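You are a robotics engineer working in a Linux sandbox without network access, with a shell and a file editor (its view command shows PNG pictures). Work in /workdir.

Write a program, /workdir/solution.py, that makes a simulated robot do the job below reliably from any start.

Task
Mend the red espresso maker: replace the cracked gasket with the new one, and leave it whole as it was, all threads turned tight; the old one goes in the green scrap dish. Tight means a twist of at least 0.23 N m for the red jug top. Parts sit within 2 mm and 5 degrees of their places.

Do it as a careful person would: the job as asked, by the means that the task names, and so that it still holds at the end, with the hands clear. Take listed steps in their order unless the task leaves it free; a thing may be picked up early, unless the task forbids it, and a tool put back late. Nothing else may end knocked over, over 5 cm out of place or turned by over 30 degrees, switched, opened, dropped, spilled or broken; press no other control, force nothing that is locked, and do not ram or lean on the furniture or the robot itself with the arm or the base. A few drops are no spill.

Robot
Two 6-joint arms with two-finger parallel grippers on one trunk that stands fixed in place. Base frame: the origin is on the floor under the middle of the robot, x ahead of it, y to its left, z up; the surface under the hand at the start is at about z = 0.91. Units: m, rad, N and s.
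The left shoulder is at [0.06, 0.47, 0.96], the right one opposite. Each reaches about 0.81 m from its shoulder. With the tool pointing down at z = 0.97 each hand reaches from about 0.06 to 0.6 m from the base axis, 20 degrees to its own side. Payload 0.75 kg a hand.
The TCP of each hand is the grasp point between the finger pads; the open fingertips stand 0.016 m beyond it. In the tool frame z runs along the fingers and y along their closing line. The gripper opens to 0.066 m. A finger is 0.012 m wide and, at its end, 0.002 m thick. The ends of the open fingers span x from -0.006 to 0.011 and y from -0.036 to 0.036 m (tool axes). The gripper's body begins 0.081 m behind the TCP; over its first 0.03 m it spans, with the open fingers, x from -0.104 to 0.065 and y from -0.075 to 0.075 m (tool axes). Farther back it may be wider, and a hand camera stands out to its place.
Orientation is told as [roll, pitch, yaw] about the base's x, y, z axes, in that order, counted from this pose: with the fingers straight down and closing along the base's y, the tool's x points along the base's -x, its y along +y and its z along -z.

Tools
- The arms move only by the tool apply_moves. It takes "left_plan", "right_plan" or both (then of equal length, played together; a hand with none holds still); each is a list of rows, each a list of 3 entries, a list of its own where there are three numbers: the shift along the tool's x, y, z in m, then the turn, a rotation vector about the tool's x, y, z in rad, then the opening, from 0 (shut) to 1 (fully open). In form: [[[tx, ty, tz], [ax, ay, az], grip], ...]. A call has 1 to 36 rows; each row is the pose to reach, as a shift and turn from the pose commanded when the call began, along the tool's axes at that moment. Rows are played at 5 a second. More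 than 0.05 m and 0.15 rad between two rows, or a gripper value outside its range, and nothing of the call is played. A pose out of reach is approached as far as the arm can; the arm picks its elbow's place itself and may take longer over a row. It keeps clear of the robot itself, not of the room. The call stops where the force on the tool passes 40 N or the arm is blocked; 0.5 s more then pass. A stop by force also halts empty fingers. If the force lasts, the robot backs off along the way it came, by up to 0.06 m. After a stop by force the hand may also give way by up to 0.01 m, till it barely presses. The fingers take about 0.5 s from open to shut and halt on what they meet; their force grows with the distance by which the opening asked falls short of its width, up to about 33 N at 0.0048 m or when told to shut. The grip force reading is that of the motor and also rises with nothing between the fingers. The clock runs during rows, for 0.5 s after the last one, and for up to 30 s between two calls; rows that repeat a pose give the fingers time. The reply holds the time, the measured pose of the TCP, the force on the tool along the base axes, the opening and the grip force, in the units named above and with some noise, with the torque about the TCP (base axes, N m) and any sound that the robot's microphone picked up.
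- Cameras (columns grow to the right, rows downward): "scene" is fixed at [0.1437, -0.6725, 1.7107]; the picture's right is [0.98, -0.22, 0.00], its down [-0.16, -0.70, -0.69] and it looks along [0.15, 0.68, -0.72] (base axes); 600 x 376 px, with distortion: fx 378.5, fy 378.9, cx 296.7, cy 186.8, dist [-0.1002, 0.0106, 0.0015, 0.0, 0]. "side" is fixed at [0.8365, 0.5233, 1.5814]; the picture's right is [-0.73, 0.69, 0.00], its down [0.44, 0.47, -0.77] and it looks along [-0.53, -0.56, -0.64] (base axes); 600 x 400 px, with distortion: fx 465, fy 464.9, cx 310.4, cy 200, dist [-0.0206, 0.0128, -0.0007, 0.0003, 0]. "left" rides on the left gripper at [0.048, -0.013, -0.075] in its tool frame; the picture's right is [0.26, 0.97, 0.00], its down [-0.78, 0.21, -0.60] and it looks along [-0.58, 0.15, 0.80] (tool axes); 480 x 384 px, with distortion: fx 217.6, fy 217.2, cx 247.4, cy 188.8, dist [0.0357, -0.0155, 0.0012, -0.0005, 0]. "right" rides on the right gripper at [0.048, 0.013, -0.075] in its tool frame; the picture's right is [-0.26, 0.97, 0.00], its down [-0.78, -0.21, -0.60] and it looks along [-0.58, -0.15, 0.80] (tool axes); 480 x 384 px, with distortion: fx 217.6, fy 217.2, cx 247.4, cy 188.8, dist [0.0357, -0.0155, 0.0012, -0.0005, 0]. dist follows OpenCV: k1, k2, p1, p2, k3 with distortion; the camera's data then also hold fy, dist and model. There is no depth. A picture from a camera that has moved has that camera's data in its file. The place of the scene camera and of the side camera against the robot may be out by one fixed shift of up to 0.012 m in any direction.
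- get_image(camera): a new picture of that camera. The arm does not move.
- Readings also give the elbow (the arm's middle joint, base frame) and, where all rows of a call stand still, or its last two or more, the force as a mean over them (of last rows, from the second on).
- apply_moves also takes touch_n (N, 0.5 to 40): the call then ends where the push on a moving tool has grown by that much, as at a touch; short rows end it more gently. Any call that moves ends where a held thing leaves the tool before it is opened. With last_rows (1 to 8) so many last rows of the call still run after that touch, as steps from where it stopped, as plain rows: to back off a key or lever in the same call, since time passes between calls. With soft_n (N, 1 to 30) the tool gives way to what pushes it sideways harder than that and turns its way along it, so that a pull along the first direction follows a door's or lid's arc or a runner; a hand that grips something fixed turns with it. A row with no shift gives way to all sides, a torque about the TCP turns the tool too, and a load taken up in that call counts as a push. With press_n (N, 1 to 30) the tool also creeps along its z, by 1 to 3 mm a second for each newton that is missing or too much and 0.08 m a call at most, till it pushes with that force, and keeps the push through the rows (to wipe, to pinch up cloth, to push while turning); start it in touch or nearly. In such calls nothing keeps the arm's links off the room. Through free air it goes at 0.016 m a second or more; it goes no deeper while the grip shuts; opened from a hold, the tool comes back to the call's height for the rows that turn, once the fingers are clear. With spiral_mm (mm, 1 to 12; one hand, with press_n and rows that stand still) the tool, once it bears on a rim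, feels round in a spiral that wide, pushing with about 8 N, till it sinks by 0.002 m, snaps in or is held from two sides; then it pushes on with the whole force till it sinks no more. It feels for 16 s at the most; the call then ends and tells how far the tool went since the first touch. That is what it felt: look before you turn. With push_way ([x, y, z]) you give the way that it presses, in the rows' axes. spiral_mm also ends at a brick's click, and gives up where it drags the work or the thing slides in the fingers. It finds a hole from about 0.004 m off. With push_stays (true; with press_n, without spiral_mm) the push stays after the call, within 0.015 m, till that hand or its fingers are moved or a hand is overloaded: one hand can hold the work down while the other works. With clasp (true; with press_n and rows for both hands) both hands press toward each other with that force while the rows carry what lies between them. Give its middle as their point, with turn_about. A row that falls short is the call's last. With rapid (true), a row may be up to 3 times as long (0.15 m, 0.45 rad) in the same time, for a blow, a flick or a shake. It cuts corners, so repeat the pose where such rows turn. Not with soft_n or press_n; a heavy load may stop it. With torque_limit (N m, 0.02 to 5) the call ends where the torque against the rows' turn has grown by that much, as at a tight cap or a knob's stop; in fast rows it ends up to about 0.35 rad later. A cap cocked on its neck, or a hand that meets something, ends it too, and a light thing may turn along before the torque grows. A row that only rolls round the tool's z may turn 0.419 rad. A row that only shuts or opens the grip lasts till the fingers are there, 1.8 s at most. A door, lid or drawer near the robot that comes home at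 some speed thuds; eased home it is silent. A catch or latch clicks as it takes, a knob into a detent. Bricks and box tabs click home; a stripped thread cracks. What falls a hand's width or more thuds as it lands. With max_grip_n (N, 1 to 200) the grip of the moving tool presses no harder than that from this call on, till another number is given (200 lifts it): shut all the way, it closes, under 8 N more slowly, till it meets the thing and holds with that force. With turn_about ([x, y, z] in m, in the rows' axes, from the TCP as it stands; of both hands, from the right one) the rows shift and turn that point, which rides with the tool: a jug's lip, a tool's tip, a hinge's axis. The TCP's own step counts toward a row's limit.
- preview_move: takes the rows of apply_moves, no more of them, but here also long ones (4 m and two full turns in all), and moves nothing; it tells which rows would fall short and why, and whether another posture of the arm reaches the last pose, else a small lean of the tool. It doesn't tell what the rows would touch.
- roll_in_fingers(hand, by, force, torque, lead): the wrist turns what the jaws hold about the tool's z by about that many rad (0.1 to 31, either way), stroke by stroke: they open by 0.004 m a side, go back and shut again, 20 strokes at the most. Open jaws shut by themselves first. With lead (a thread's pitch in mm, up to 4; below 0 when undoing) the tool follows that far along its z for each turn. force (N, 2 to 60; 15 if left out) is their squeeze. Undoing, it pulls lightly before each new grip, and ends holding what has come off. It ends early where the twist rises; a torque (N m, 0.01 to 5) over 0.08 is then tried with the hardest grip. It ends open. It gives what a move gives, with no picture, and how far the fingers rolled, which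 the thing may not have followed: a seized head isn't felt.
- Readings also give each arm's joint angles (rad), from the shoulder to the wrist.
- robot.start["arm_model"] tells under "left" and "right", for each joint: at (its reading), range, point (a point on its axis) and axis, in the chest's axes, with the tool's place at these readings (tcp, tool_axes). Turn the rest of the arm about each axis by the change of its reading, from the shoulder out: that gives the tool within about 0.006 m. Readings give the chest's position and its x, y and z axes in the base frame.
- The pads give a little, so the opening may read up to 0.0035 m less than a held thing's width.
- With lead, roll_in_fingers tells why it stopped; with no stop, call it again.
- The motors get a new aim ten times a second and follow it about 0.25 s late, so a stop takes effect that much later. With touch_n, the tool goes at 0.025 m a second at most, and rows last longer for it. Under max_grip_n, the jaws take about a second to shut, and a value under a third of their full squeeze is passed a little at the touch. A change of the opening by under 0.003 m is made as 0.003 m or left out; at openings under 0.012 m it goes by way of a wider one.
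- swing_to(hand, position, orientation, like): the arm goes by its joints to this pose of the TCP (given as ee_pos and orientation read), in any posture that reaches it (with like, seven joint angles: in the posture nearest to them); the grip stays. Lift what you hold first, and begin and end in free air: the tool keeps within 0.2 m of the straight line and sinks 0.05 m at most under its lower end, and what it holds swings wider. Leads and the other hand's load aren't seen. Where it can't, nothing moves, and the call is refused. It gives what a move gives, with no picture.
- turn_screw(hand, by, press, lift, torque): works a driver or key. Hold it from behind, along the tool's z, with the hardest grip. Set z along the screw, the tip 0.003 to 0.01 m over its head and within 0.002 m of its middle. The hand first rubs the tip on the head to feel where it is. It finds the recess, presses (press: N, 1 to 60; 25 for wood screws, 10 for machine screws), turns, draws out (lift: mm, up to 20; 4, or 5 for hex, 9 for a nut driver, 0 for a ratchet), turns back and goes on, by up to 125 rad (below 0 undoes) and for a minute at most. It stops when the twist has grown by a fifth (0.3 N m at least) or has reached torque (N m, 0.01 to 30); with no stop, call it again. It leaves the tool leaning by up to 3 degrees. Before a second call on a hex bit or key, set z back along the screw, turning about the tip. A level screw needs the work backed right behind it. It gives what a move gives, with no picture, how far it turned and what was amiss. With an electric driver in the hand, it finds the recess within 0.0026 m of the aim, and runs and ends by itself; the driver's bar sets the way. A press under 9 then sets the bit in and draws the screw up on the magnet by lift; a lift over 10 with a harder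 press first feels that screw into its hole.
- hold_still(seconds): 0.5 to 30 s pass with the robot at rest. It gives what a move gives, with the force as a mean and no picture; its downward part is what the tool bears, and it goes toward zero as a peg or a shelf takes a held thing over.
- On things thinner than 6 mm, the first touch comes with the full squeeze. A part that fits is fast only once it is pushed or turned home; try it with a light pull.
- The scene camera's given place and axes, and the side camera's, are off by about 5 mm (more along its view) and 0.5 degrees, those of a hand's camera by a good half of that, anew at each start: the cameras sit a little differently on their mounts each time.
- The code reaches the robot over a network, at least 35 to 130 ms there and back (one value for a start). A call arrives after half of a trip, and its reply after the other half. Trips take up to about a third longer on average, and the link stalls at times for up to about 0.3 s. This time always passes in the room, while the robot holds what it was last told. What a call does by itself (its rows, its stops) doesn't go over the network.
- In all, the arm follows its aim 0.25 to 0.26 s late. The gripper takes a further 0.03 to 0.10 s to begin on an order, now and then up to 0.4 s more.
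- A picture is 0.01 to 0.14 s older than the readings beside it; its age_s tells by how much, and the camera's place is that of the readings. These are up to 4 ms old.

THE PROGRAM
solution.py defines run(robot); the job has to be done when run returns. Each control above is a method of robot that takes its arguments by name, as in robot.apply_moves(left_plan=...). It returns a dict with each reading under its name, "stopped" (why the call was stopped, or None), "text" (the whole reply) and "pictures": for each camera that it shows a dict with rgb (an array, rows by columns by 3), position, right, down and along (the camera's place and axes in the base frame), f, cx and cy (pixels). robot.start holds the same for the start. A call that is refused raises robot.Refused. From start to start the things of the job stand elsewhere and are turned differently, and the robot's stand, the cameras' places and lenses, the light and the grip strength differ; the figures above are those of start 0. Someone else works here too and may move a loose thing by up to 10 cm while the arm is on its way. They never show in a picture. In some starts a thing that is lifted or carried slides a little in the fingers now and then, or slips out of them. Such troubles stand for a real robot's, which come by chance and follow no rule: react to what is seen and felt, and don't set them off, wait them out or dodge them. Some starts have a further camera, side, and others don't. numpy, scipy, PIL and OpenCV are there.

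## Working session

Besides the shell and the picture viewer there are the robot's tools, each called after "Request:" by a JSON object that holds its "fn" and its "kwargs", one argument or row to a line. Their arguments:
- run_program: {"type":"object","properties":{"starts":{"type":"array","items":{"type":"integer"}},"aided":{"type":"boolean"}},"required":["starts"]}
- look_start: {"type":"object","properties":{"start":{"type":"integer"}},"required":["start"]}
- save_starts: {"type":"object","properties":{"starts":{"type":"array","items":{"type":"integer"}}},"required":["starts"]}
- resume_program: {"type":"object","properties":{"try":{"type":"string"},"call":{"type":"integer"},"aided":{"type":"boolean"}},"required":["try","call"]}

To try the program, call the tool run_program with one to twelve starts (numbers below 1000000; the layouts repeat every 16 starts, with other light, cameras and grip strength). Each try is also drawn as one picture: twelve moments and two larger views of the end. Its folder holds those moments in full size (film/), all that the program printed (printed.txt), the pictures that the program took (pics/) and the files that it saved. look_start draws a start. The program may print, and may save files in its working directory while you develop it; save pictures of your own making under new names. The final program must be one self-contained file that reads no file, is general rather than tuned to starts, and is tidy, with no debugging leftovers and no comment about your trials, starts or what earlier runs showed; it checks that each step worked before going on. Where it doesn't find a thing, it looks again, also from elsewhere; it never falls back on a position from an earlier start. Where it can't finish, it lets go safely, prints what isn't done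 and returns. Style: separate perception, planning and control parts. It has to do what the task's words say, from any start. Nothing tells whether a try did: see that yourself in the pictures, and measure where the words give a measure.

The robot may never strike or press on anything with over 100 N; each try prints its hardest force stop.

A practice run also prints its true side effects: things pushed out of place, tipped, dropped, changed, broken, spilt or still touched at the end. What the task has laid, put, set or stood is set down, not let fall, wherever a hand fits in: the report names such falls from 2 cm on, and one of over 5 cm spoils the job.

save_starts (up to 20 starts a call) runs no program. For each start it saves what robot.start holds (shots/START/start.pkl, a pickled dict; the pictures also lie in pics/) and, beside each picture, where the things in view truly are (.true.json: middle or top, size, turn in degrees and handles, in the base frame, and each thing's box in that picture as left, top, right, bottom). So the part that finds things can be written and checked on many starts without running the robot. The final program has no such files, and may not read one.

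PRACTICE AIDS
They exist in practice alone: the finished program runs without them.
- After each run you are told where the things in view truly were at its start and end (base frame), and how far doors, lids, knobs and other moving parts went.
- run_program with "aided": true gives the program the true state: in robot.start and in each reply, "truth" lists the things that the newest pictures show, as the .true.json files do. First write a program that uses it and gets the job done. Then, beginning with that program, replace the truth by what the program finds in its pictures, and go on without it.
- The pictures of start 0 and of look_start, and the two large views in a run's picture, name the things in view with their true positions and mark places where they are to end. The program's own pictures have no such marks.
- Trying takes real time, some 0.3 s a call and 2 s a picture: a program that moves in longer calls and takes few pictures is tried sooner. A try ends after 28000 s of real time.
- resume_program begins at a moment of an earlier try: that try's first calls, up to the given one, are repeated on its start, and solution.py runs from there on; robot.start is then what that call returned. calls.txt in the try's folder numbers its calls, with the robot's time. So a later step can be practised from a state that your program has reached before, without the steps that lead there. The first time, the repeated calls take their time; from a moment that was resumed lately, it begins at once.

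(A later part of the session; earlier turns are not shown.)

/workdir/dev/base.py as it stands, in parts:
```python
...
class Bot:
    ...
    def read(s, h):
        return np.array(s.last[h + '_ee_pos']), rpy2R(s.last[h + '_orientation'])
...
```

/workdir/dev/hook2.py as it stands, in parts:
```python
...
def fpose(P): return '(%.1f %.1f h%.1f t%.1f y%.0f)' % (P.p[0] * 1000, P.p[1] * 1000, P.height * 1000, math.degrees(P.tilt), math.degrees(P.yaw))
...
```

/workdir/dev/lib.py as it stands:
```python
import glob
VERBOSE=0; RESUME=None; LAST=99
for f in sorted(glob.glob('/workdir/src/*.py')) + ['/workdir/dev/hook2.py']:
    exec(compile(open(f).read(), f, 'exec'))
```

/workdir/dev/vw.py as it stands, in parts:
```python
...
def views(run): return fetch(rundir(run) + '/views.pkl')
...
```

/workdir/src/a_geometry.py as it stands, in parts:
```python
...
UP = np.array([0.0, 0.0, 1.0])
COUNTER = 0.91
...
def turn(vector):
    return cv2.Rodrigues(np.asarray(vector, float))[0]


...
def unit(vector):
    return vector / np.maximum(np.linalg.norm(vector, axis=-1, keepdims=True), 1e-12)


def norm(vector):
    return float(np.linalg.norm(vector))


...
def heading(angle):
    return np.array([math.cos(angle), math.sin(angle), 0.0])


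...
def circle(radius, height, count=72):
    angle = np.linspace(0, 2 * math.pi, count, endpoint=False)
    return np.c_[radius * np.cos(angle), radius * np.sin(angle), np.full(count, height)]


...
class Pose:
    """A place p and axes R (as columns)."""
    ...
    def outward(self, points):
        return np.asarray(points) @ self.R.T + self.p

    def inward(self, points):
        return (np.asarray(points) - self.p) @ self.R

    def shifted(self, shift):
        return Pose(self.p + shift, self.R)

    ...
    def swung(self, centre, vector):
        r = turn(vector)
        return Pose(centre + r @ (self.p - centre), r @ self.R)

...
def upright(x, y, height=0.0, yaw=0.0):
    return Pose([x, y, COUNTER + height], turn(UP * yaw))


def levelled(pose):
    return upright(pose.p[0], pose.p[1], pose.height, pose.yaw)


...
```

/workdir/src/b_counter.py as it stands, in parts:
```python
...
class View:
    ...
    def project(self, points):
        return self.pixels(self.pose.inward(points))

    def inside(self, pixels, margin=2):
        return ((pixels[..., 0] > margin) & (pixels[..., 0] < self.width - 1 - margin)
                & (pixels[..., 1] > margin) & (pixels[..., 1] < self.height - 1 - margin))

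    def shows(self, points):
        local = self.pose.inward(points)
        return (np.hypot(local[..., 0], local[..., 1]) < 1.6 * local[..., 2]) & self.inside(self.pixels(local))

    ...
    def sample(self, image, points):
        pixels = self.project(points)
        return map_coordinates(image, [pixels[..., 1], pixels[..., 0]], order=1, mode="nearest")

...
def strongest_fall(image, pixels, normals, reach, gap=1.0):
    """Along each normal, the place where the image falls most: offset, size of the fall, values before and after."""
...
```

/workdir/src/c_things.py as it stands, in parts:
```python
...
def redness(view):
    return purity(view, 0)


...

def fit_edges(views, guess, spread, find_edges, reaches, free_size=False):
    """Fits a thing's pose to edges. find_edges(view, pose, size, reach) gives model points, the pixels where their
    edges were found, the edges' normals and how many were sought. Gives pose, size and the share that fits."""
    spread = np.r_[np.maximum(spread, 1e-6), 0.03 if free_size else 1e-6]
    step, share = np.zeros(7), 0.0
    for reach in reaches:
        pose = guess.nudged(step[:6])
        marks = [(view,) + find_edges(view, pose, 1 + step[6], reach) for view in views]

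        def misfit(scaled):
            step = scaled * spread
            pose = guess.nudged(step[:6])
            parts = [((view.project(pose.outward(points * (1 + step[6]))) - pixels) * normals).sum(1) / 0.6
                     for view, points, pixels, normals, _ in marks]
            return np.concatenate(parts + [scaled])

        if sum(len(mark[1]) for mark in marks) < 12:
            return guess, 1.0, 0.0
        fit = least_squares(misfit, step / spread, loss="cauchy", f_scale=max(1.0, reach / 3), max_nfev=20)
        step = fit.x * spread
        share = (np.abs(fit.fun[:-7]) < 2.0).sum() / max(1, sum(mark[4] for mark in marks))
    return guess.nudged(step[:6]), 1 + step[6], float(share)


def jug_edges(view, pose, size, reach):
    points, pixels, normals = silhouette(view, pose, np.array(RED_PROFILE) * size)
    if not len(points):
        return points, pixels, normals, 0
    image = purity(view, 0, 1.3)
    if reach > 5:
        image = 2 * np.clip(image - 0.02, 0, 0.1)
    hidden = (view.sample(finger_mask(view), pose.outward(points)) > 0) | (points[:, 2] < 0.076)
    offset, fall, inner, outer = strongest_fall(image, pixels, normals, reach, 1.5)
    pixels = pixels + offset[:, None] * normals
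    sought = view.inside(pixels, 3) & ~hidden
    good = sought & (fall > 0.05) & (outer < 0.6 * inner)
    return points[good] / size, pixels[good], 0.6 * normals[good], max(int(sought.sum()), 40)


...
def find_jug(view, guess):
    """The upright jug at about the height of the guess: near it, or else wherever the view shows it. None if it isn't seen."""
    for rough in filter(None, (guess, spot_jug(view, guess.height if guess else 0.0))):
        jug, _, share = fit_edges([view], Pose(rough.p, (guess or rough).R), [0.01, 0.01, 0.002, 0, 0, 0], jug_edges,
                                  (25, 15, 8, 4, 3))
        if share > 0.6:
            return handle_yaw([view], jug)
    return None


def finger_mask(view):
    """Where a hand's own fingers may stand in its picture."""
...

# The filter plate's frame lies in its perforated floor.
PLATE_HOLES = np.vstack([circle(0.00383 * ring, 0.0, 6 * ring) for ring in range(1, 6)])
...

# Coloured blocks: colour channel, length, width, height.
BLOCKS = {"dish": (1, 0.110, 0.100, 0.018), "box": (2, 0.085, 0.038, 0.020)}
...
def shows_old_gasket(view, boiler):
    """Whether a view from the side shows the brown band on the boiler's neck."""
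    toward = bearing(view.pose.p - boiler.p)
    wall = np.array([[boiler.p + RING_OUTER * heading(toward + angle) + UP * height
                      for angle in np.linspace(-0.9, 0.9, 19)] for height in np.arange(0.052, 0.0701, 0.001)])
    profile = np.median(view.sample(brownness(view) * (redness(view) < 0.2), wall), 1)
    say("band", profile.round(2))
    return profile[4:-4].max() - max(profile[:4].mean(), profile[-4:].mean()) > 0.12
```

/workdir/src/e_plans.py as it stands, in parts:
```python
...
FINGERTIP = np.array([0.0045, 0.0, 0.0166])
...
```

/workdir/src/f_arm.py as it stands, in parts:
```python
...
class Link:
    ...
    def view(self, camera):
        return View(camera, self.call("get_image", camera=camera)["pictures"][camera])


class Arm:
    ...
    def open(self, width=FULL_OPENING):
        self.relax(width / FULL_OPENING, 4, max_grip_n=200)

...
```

View /workdir/pics/m.png

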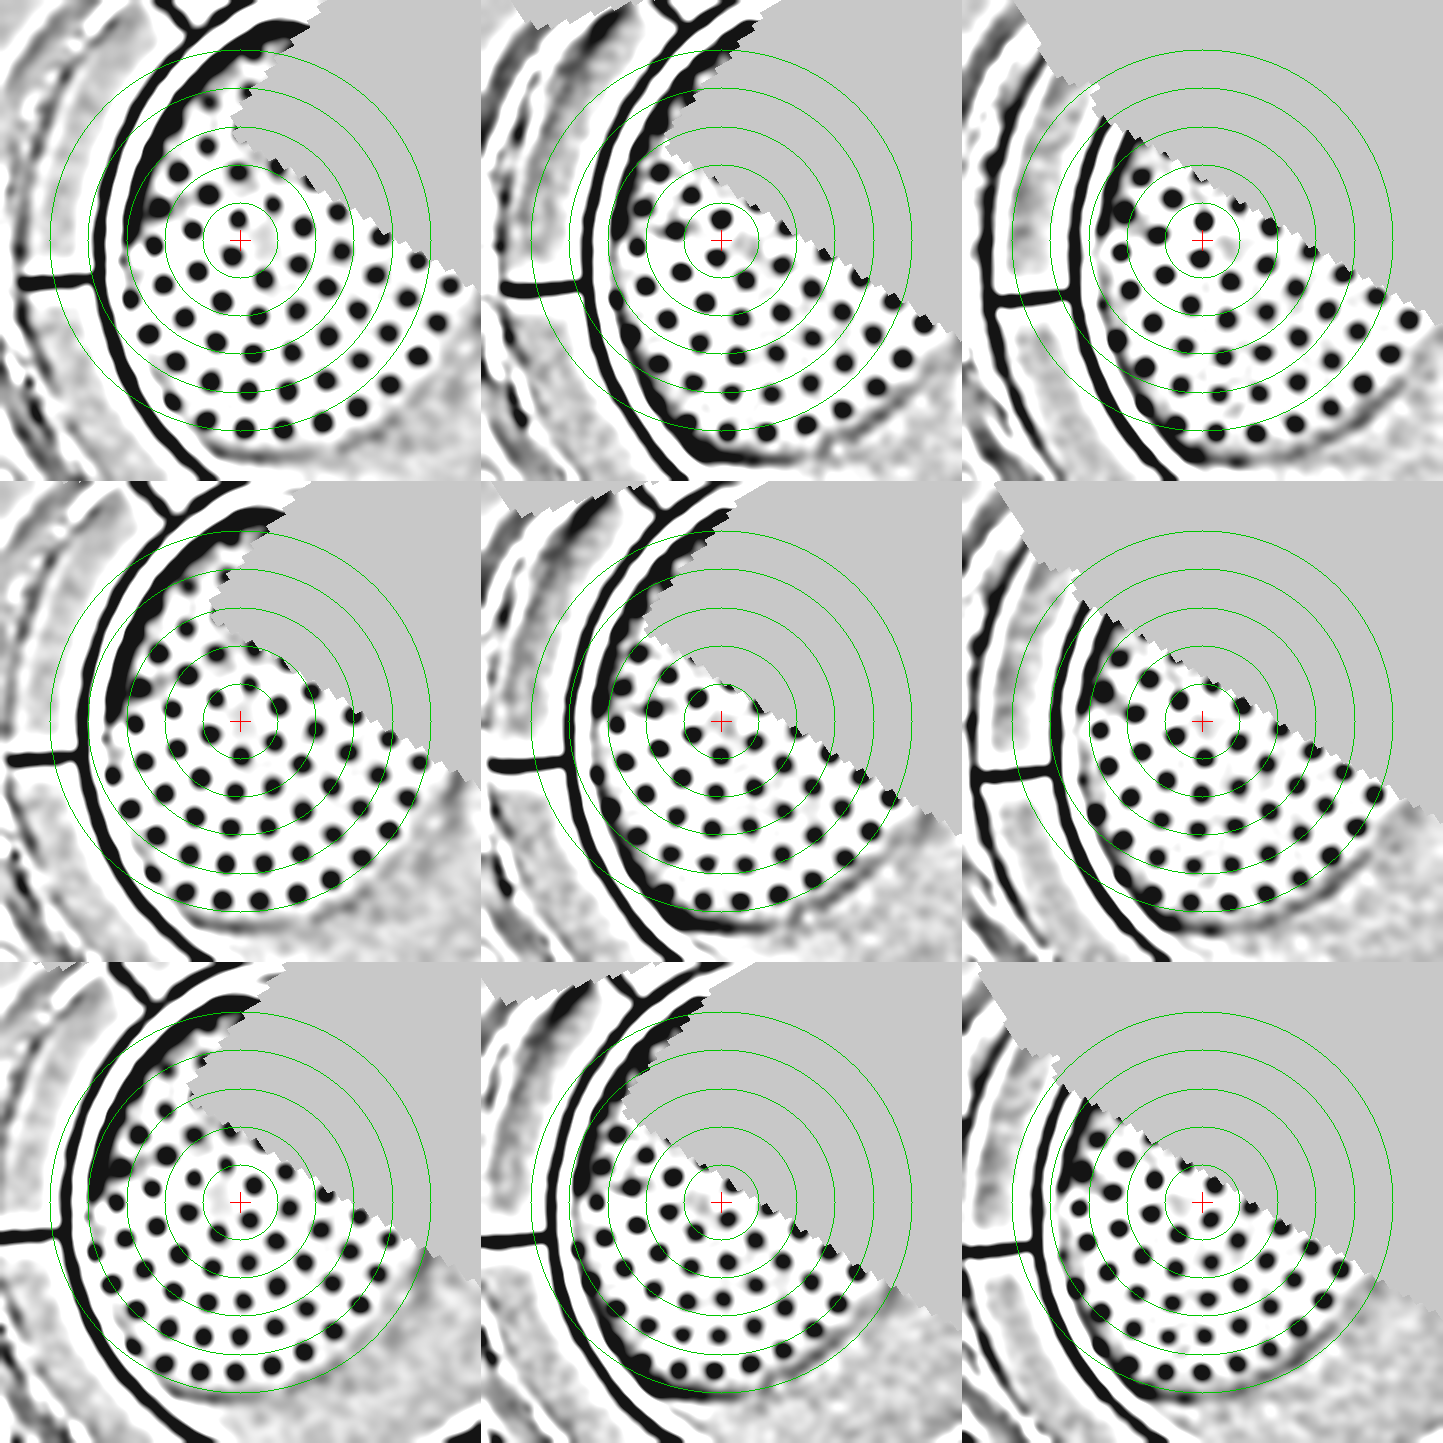

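```bash
cd /workdir; python3 - <<'E'
s=open('src/c_things.py').read()

# fit_edges with a pivot
a=s.index('def fit_edges'); b=s.index('def jug_edges')
s=s[:a]+'''def fit_edges(view, guess, spread, find_edges, reaches, free_size=False, pivot=None):
    """Fits a thing's pose to edges. find_edges(view, pose, size, reach) gives model points, the pixels where their
    edges were found, the edges' normals and how many were sought. Gives pose, size and the share that fits."""
    spread = np.r_[np.maximum(spread, 1e-6), 0.03 if free_size else 1e-6]
    step, share = np.zeros(7), 0.0

    def moved(step):
        return guess.swung(guess.p if pivot is None else pivot, step[3:6]).shifted(step[:3])

    for reach in reaches:
        points, pixels, normals, sought = find_edges(view, moved(step), 1 + step[6], reach)
        if len(points) < 12:
            return guess, 1.0, 0.0

        def misfit(scaled):
            shown = view.project(moved(scaled * spread).outward(points * (1 + scaled[6] * spread[6])))
            return np.r_[((shown - pixels) * normals).sum(1) / 0.6, scaled]

        def loss(squares):
            width = np.r_[np.full(len(points), max(1.0, reach / 3) ** 2), np.full(7, 1e6)]
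            damping = 1 / (1 + squares / width)
            return np.array([-width * np.log(damping), damping, -damping ** 2 / width])

        fit = least_squares(misfit, step / spread, loss=loss, max_nfev=20)
        step, share = fit.x * spread, (np.abs(fit.fun[:-7]) < 2.0).sum() / sought
    return moved(step), 1 + step[6], float(share)


'''+s[b:]
s=s.replace('fit_edges([view],','fit_edges(view,')

a=s.index("# The filter plate's frame lies"); b=s.index('# Coloured blocks')
s=s[:a]+'''# The filter plate and the funnel's floor have rings of holes. The plate's frame lies in its perforated floor.
HOLES = np.vstack([circle(ring, 0.0, 6 * ring) for ring in range(1, 6)])
PLATE_SPACING, FUNNEL_SPACING = 0.00383, 0.00362
FUNNEL_FLOOR, LIP_HEIGHT, LIP_RADIUS = 0.036, 0.061, 0.021


def plane_view(view, image, pose, half, step):
    """The image as it would look on the xy plane of a pose; rows run along its y."""
    x, y = np.meshgrid(*[np.arange(-round(half / step), round(half / step) + 1) * step] * 2)
    points = pose.outward(np.stack([x, y, np.zeros_like(x)], -1))
    pixels = view.project(points).astype(np.float32)
    flat = cv2.remap(image, pixels[..., 0], pixels[..., 1], cv2.INTER_CUBIC, borderMode=cv2.BORDER_REPLICATE)
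    return flat, view.shows(points) & (cv2.remap(finger_mask(view), pixels[..., 0], pixels[..., 1], 0) == 0)


def hole_pattern(view, pose, half, step):
    grey, valid = plane_view(view, np.log(view.rgb.mean(2).astype(np.float32) + 0.1 * view.level), pose, half, step)
    dark = cv2.GaussianBlur(grey, (0, 0), 0.0013 / step) - cv2.GaussianBlur(grey, (0, 0), 0.0004 / step)
    return np.clip(dark, -0.05, 0.12) * valid, valid


def spot_holes(view, guess, reach, spacing, sizes):
    """The rough pose of the rings of holes, in about the plane of the guess, and how well they match there."""
    step = 0.0005
    pattern = hole_pattern(view, guess, reach + 0.022, step)[0]
    energy = np.sqrt(cv2.blur(pattern ** 2, (70, 70))[44:-44, 44:-44].clip(0) + 0.01 ** 2) * 70
    best = (guess, 0.0)
    for size in sizes:
        for yaw in np.radians(np.arange(0, 60, 4.0)):
            stencil = np.zeros((89, 89), np.float32)
            for hole in HOLES @ turn(UP * yaw).T * spacing * size / step + 44:
                cv2.circle(stencil, (int(hole[0] * 16), int(hole[1] * 16)), 14, 1.0, -1, cv2.LINE_8, 4)
            stencil = cv2.GaussianBlur(stencil, (0, 0), 1.0) - cv2.GaussianBlur(stencil, (0, 0), 2.6)
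            _, score, _, corner = cv2.minMaxLoc(cv2.matchTemplate(pattern, stencil / norm(stencil), cv2.TM_CCORR) / energy)
            if score > best[1]:
                place = guess.outward(np.r_[(np.array(corner) + 44 - len(pattern) // 2) * step, 0])
                best = (Pose(view.pose.p + (place - view.pose.p) / size, guess.R @ turn(UP * yaw)), score)
    return best


def hole_edges(view, pose, holes, least):
    """Where the holes are seen, each given twice: for its column and for its row."""
    step = 0.00025
    pattern, valid = hole_pattern(view, pose, 0.024, step)
    places = holes[:, :2]
    window = np.stack(np.mgrid[-6:7, -6:7], -1).reshape(-1, 2) * step
    window = window[np.linalg.norm(window, axis=1) < 0.0016]
    sought = map_coordinates(valid.astype(np.uint8), places.T[::-1] / step + len(pattern) // 2, order=0) > 0
    for _ in range(3):
        around = (places[:, None] + window) / step + len(pattern) // 2
        weight = np.maximum(map_coordinates(pattern, [around[..., 1], around[..., 0]], order=1), 0) ** 2
        places = places + weight @ window / (weight.sum(1, keepdims=True) + 1e-9)
    good = sought & (weight.max(1) > 0.015 ** 2)
    pixels = view.project(pose.outward(np.c_[places, np.zeros(len(places))][good]))
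    return (np.repeat(holes[good], 2, 0), np.repeat(pixels, 2, 0), np.tile(2 * np.eye(2), (good.sum(), 1)),
            2 * max(int(sought.sum()), least))


def find_plate(view, guess, reach):
    """The filter plate's full pose, or None."""
    def edges(view, pose, size, reach):
        return hole_edges(view, pose, HOLES * PLATE_SPACING, 45)

    pose, score = spot_holes(view, guess, reach, PLATE_SPACING, (0.96, 1.0, 1.04))
    if score < 0.35:
        return None
    pose, _, share = fit_edges(view, pose, np.repeat([0.005, 0.15], 3), edges, (3, 3, 3))
    return pose if share > 0.6 else None


def find_funnel(view, boiler, reach):
    """The open boiler's pose, by the holes that are seen through its funnel's mouth; or None."""
    def edges(view, pose, size, reach):
        holes, eye = HOLES * FUNNEL_SPACING, pose.inward(view.pose.p)
        crossings = holes + (eye - holes) * (LIP_HEIGHT - FUNNEL_FLOOR) / eye[2]
        return hole_edges(view, pose, holes[np.linalg.norm(crossings[:, :2], axis=1) < LIP_RADIUS - 0.0015], 25)

    pose, score = spot_holes(view, boiler.shifted(UP * FUNNEL_FLOOR), reach, FUNNEL_SPACING, (1.0,))
    find_funnel.score = score, 0
    if score < 0.2:
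        return None
    pose, _, share = fit_edges(view, pose, [0.003, 0.003, 0, 0, 0, 0.1], edges, (3, 3))
    find_funnel.score = score, share
    return upright(pose.p[0], pose.p[1], 0, boiler.yaw) if share > 0.6 else None


# A gasket's frame lies in its upper face. Its rims, as the camera sees them: radius, height, and whether the wall at
# that rim faces the camera.
RING_OUTER, RING_INNER, RING_THICKNESS = 0.0285, 0.0230, 0.0035
RING_RIMS = ((RING_OUTER, 0.0, False), (RING_OUTER, -RING_THICKNESS, True), (RING_INNER, 0.0, False), (0.0237, 0.0, True))
ASKEW = 0.06


def brownness(view):
    return 2 * (view.colour[..., 0] - view.colour[..., 2])


def whiteness(view):
    return view.colour.min(2)


def spot_ring(view, image, guess, reach):
    """A gasket's rough pose in the plane of the guess: a ring that stands out in the image nearly all round."""
    step, half = 0.001, 36
    flat, valid = plane_view(view, image, guess, reach + half * step, step)
    flat, valid = cv2.GaussianBlur(flat, (0, 0), 0.8), valid.astype(np.float32)
    size = len(flat) - 2 * half

    def at(source, radius, angle):
        x, y = (half + round(radius / step * along) for along in heading(angle)[:2])
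        return source[y:y + size, x:x + size]

    total, count = np.zeros((size, size), np.float32), np.zeros((size, size), np.float32)
    for angle in np.linspace(0, 2 * math.pi, 48, endpoint=False):
        inner, middle, outer = (at(flat, radius, angle) for radius in (0.019, 0.0257, 0.0325))
        shown = at(valid, 0.019, angle) * at(valid, 0.0325, angle)
        total += shown * np.clip((middle - np.maximum(inner, outer)) / 0.15, -1, 1)
        count += shown
    _, score, _, corner = cv2.minMaxLoc(cv2.GaussianBlur(total / np.maximum(count, 30), (0, 0), 0.8))
    place = guess.outward(np.r_[(np.array(corner) - size // 2) * step, 0])
    return Pose(place, guess.R) if score > 0.3 else None


def rim_edges(view, image, pose, rim, reach):
    radius, height, facing = rim
    points = circle(radius, height, 90)
    walls = unit(points * [1, 1, 0]) * (1 if radius == RING_OUTER else -1)
    chosen = ((walls * unit(pose.inward(view.pose.p) - points)).sum(1) > 0) == facing
    points, walls = points[chosen], walls[chosen]
    pixels = view.project(pose.outward(points))
    along = unit(view.project(pose.outward(points + 1e-4 * np.cross(UP, walls))) - pixels)
    normals = np.c_[along[:, 1], -along[:, 0]]
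    normals *= np.sign(((view.project(pose.outward(points + 1e-4 * walls)) - pixels) * normals).sum(1))[:, None]
    offset, fall = strongest_fall(image, pixels, normals, reach, 1.25)[:2]
    pixels = pixels + offset[:, None] * normals
    sought = view.inside(pixels, 3) & (view.sample(finger_mask(view), pose.outward(points)) == 0)
    good = sought & (fall > 0.06)
    return points[good], pixels[good], normals[good], int(sought.sum())


def fit_ring(view, shade, guess, spread, reaches, pivot=None):
    """A gasket's pose close to the guess, or None. shade gives the image in which it stands out."""
    images = [shade(view)] * 3 + [view.light / view.level]

    def edges(view, pose, size, reach):
        points, pixels, normals, sought = zip(*(rim_edges(view, image, pose, rim, reach) for image, rim in zip(images, RING_RIMS)))
        return np.vstack(points), np.vstack(pixels), np.vstack(normals), max(sum(sought), 80)

    pose, _, share = fit_edges(view, guess, spread, edges, reaches, pivot=pivot)
    fit_ring.share = share
    return pose if share > 0.55 else None


def find_ring(view, shade, guess, reach):
    """A gasket's pose within reach of the guess, or None. It counts as level unless it is clearly askew."""
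    pose = spot_ring(view, shade(view), guess, reach)
    if pose is not None:
        first = max(2.5, 0.003 * view.focal[0] / norm(pose.p - view.pose.p))
        pose = fit_ring(view, shade, pose, [0.005, 0.005, 0.005, 0.15, 0.15, 0], (first, first, 2.5, 2))
    if pose is not None and pose.tilt < ASKEW:
        pose = fit_ring(view, shade, levelled(pose), [0.005, 0.005, 0.005, 0, 0, 0], (2.5, 2))
    return pose


'''+s[b:]
s=s.replace('''    profile = np.median(view.sample(brownness(view) * (redness(view) < 0.2), wall), 1)
''','''    brown = 1.5 * brownness(view) / (view.colour.sum(2) + 0.25)
    profile = np.median(view.sample(brown * (redness(view) < 0.2), wall), 1)
''')
open('src/c_things.py','w').write(s)
for f in ('c_world','h_job'):
    t=open('src/%s.py'%f).read().replace('fit_edges([view],','fit_edges(view,'); open('src/%s.py'%f,'w').write(t)
E
cat > dev/r3.py <<'E'
exec(open('dev/vw.py').read().split("if __name__")[0])
ims=[]
for run in ('034','033','032'):
  for v in views(run):
    t=[t for t in v.truth if 'cracked' in t['name']]
    if not t or v.n<140 or (run=='033' and v.n>260): continue
    t=t[0]
    g = upright(t['centre'][0]+.002,t['centre'][1]+.007,t['centre'][2]-COUNTER+0.0015)
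    p = find_ring(v, brownness, g, 0.015)
    f=[t for t in v.truth if 'funnel' in t['name']]
    t0=time.time(); b=find_funnel(v, upright(0.38,0.12), 0.11)
    print(run, v.n, v.opening, p and fpose(p), '%.2f'%fit_ring.share, t['centre'], t['tilt'], '| funnel', b and fpose(b), np.round(find_funnel.score,2), f and f[0]['centre'], '%.1fs'%(time.time()-t0))
    if v.opening<0.006 and v.opening>0.003 and run!='032':
        tip=v.tool.outward(FINGERTIP); held=fit_ring(v,brownness,g,[0.0003,0.0003,0.0005,0.1,0.1,0.1],(7,4,2.5,2),tip)
        print('      held', held and fpose(held), fpose(g))
E
python3 dev/r3.py
```

```text
034 141 0.0139 (375.0 127.7 h62.9 t0.0 y0) 1.00 [0.373, 0.121, 0.971] 0 | funnel (375.6 127.8 h0.0 t0.0 y0) [0.49 0.97] [0.373, 0.121, 0.944] 0.1s
034 147 0.0139 (375.1 127.8 h62.7 t0.0 y-0) 0.99 [0.373, 0.121, 0.971] 0 | funnel (375.7 127.8 h0.0 t0.0 y0) [0.38 0.96] [0.373, 0.121, 0.944] 0.1s
034 154 0.0039 (376.0 128.2 h63.0 t0.0 y-0) 0.99 [0.374, 0.121, 0.971] 0 | funnel (376.8 128.4 h0.0 t0.0 y0) [0.43 0.99] [0.374, 0.121, 0.944] 0.1s
      held (376.0 128.2 h62.9 t0.5 y0) (376.0 128.0 h62.5 t0.0 y0)
034 160 0.0037 (376.1 128.0 h62.9 t0.0 y-0) 0.99 [0.374, 0.121, 0.971] 0 | funnel (376.9 128.1 h0.0 t0.0 y0) [0.37 0.98] [0.374, 0.121, 0.944] 0.1s
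      held (376.1 128.0 h62.8 t0.4 y-0) (376.0 128.0 h62.5 t0.0 y0)
034 181 0.0046 (376.4 127.2 h62.7 t0.0 y-0) 0.99 [0.374, 0.12, 0.971] 0 | funnel (377.1 127.2 h0.0 t0.0 y0) [0.39 0.98] [0.374, 0.12, 0.944] 0.1s
      held (376.3 127.1 h62.9 t0.2 y-0) (376.0 127.0 h62.5 t0.0 y0)
034 193 0.0053 (376.2 127.4 h62.7 t0.0 y-0) 0.99 [0.374, 0.12, 0.971] 0 | funnel (376.9 127.5 h0.0 t0.0 y0) [0.42 1.  ] [0.374, 0.12, 0.944] 0.1s
      held (376.2 127.3 h62.8 t0.4 y0) (376.0 127.0 h62.5 t0.0 y0)
034 207 0.0049 (376.3 127.8 h67.2 t0.0 y0) 1.00 [0.374, 0.121, 0.975] 1 | funnel (376.7 127.0 h0.0 t0.0 y0) [0.44 0.91] [0.374, 0.12, 0.944] 0.1s
      held (376.5 128.0 h66.9 t1.9 y-1) (376.0 128.0 h66.5 t0.0 y0)
034 215 0.0048 (375.7 126.9 h63.9 t0.0 y-0) 0.99 [0.374, 0.12, 0.972] 0 | funnel (376.0 126.5 h0.0 t0.0 y0) [0.39 0.95] [0.373, 0.12, 0.944] 0.1s
      held (375.9 127.0 h63.6 t1.7 y0) (376.0 127.0 h63.5 t0.0 y0)
034 221 0.0054 (378.6 127.6 h61.7 t0.0 y-0) 0.98 [0.375, 0.12, 0.974] 4 | funnel (376.8 125.1 h0.0 t0.0 y0) [0.41 0.94] [0.373, 0.118, 0.947] 0.1s
      held (377.5 126.9 h64.6 t2.4 y-1) (377.0 127.0 h65.5 t0.0 y0)
034 223 0.0143 (376.3 125.7 h63.2 t0.0 y-0) 0.98 [0.375, 0.119, 0.971] 0 | funnel (376.5 125.2 h0.0 t0.0 y0) [0.44 0.94] [0.374, 0.118, 0.944] 0.1s
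033 141 0.0139 (375.0 127.7 h62.8 t0.0 y0) 1.00 [0.373, 0.121, 0.971] 0 | funnel (375.6 127.8 h0.0 t0.0 y0) [0.5  0.97] [0.373, 0.121, 0.944] 0.1s
033 145 0.0139 (375.1 127.8 h62.7 t0.0 y-0) 0.99 [0.373, 0.121, 0.971] 0 | funnel (375.7 127.8 h0.0 t0.0 y0) [0.38 0.93] [0.373, 0.121, 0.944] 0.1s
033 157 0.0036 (375.7 127.0 h66.5 t3.8 y0) 0.97 [0.374, 0.12, 0.972] 2 | funnel (377.7 128.2 h0.0 t0.0 y0) [0.38 1.  ] [0.375, 0.121, 0.944] 0.1s
      held (376.3 127.2 h64.3 t1.7 y-0) (376.0 127.0 h63.5 t0.0 y0)
033 170 0.0037 (375.1 126.8 h65.6 t3.9 y-0) 0.98 [0.374, 0.12, 0.971] 0 | funnel (377.0 128.2 h0.0 t0.0 y0) [0.36 0.94] [0.374, 0.121, 0.944] 0.1s
      held (375.9 127.2 h62.7 t0.1 y0) (376.0 127.0 h62.5 t0.0 y0)
033 174 0.0043 (375.8 126.1 h63.4 t0.0 y0) 0.98 [0.374, 0.119, 0.971] 1 | funnel (376.9 127.3 h0.0 t0.0 y0) [0.37 0.92] [0.374, 0.12, 0.944] 0.1s
      held (375.9 126.2 h63.0 t0.8 y0) (376.0 126.0 h62.5 t0.0 y0)
033 178 0.0049 (376.1 126.7 h63.9 t0.0 y0) 1.00 [0.374, 0.12, 0.972] 1 | funnel (377.1 127.5 h0.0 t0.0 y0) [0.45 0.97] [0.374, 0.12, 0.944] 0.1s
      held (376.2 126.8 h63.7 t0.7 y-1) (376.0 127.0 h63.5 t0.0 y0)
033 186 0.0054 (376.4 124.3 h65.4 t0.0 y-0) 0.96 [0.375, 0.118, 0.973] 1 | funnel (376.2 123.5 h0.0 t0.0 y0) [0.41 1.  ] [0.373, 0.116, 0.944] 0.1s
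      held (376.8 124.5 h64.5 t0.9 y-1) (377.0 125.0 h64.5 t0.0 y0)
033 193 0.0145 (376.3 124.2 h63.1 t0.0 y0) 0.99 [0.374, 0.117, 0.971] 0 | funnel (376.2 123.4 h0.0 t0.0 y0) [0.49 0.97] [0.373, 0.116, 0.944] 0.1s
033 199 0.0 (374.8 122.5 h69.0 t11.9 y-1) 0.88 [0.373, 0.116, 0.976] 13 | funnel (376.3 121.9 h0.0 t0.0 y0) [0.39 0.88] [0.372, 0.115, 0.947] 0.1s
033 209 0.0 (373.3 118.7 h62.9 t9.3 y-0) 0.94 [0.371, 0.112, 0.971] 8 | funnel (379.8 126.4 h0.0 t0.0 y0) [0.45 0.94] [0.377, 0.119, 0.944] 0.1s
033 222 0.0 (373.6 118.8 h61.9 t10.2 y-0) 0.98 [0.371, 0.112, 0.971] 8 | funnel (379.9 126.4 h0.0 t0.0 y0) [0.42 0.96] [0.377, 0.119, 0.944] 0.1s
033 235 0.0 (373.2 119.2 h62.4 t9.8 y-0) 0.99 [0.371, 0.112, 0.971] 8 | funnel (379.6 126.9 h0.0 t0.0 y0) [0.4  0.95] [0.377, 0.12, 0.944] 0.1s
033 240 0.0 (373.0 118.9 h62.0 t10.3 y-0) 0.98 [0.371, 0.112, 0.971] 9 | funnel (379.6 126.9 h0.0 t0.0 y0) [0.39 0.97] [0.377, 0.12, 0.944] 0.1s
033 248 0.0 (372.8 118.7 h62.0 t10.8 y-0) 0.98 [0.37, 0.112, 0.971] 9 | funnel (379.7 127.0 h0.0 t0.0 y0) [0.41 0.96] [0.377, 0.12, 0.944] 0.1s
033 253 0.0139 (372.1 118.4 h62.8 t10.9 y-0) 0.90 [0.37, 0.112, 0.971] 9 | funnel (379.5 127.1 h0.0 t0.0 y0) [0.33 0.82] [0.377, 0.12, 0.944] 0.1s
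032 141 0.0156 (375.0 127.7 h62.8 t0.0 y0) 1.00 [0.373, 0.121, 0.971] 0 | funnel (375.6 127.7 h0.0 t0.0 y0) [0.49 0.96] [0.373, 0.121, 0.944] 0.2s
032 150 0.0156 (375.1 127.7 h62.7 t0.0 y-0) 0.98 [0.373, 0.121, 0.971] 0 | funnel (375.6 127.7 h0.0 t0.0 y0) [0.39 1.  ] [0.373, 0.121, 0.944] 0.1s
032 158 0.0156 (376.3 125.0 h63.6 t0.0 y-0) 0.98 [0.375, 0.118, 0.971] 0 | funnel (376.3 124.3 h0.0 t0.0 y0) [0.59 0.92] [0.374, 0.117, 0.944] 0.1s
032 163 0.0156 (376.5 125.1 h63.0 t0.0 y-0) 0.98 [0.375, 0.118, 0.971] 0 | funnel (376.4 124.4 h0.0 t0.0 y0) [0.43 0.9 ] [0.374, 0.117, 0.944] 0.1s
032 172 0.0163 (377.2 122.2 h63.5 t0.0 y-0) 0.99 [0.376, 0.115, 0.971] 0 | funnel (377.0 121.7 h0.0 t0.0 y0) [0.58 0.92] [0.374, 0.115, 0.944] 0.1s
032 176 0.0163 (377.2 122.3 h63.1 t0.0 y-0) 0.99 [0.376, 0.115, 0.971] 0 | funnel (377.1 121.9 h0.0 t0.0 y0) [0.44 0.96] [0.374, 0.115, 0.944] 0.1s
032 186 0.016 (526.4 244.7 h14.7 t25.7 y3) 0.97 [0.522, 0.238, 0.924] 154 | funnel None [0.14 0.  ] [0.375, 0.114, 0.944] 0.1s
032 188 0.016 (526.0 244.6 h14.5 t25.2 y3) 0.96 [0.522, 0.238, 0.924] 154 | funnel None [0.14 0.  ] [0.375, 0.114, 0.944] 0.1s
032 191 0.016 (526.1 245.0 h15.4 t25.9 y3) 0.94 [0.522, 0.238, 0.924] 154 | funnel None [0.16 0.  ] [0.375, 0.114, 0.944] 0.1s
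032 208 0.016 (521.8 245.0 h13.0 t24.9 y3) 0.95 [0.518, 0.239, 0.924] 154 | funnel None [0.14 0.  ] [0.375, 0.114, 0.944] 0.1s
032 213 0.016 (522.1 245.2 h15.1 t26.1 y3) 0.97 [0.518, 0.239, 0.924] 154 | funnel None [0.12 0.  ] [0.375, 0.114, 0.944] 0.1s
032 224 0.0034 (486.2 302.3 h37.4 t26.7 y2) 0.85 [0.482, 0.295, 0.944] 148 | funnel None [0.12 0.  ] [0.375, 0.114, 0.944] 0.1s
```

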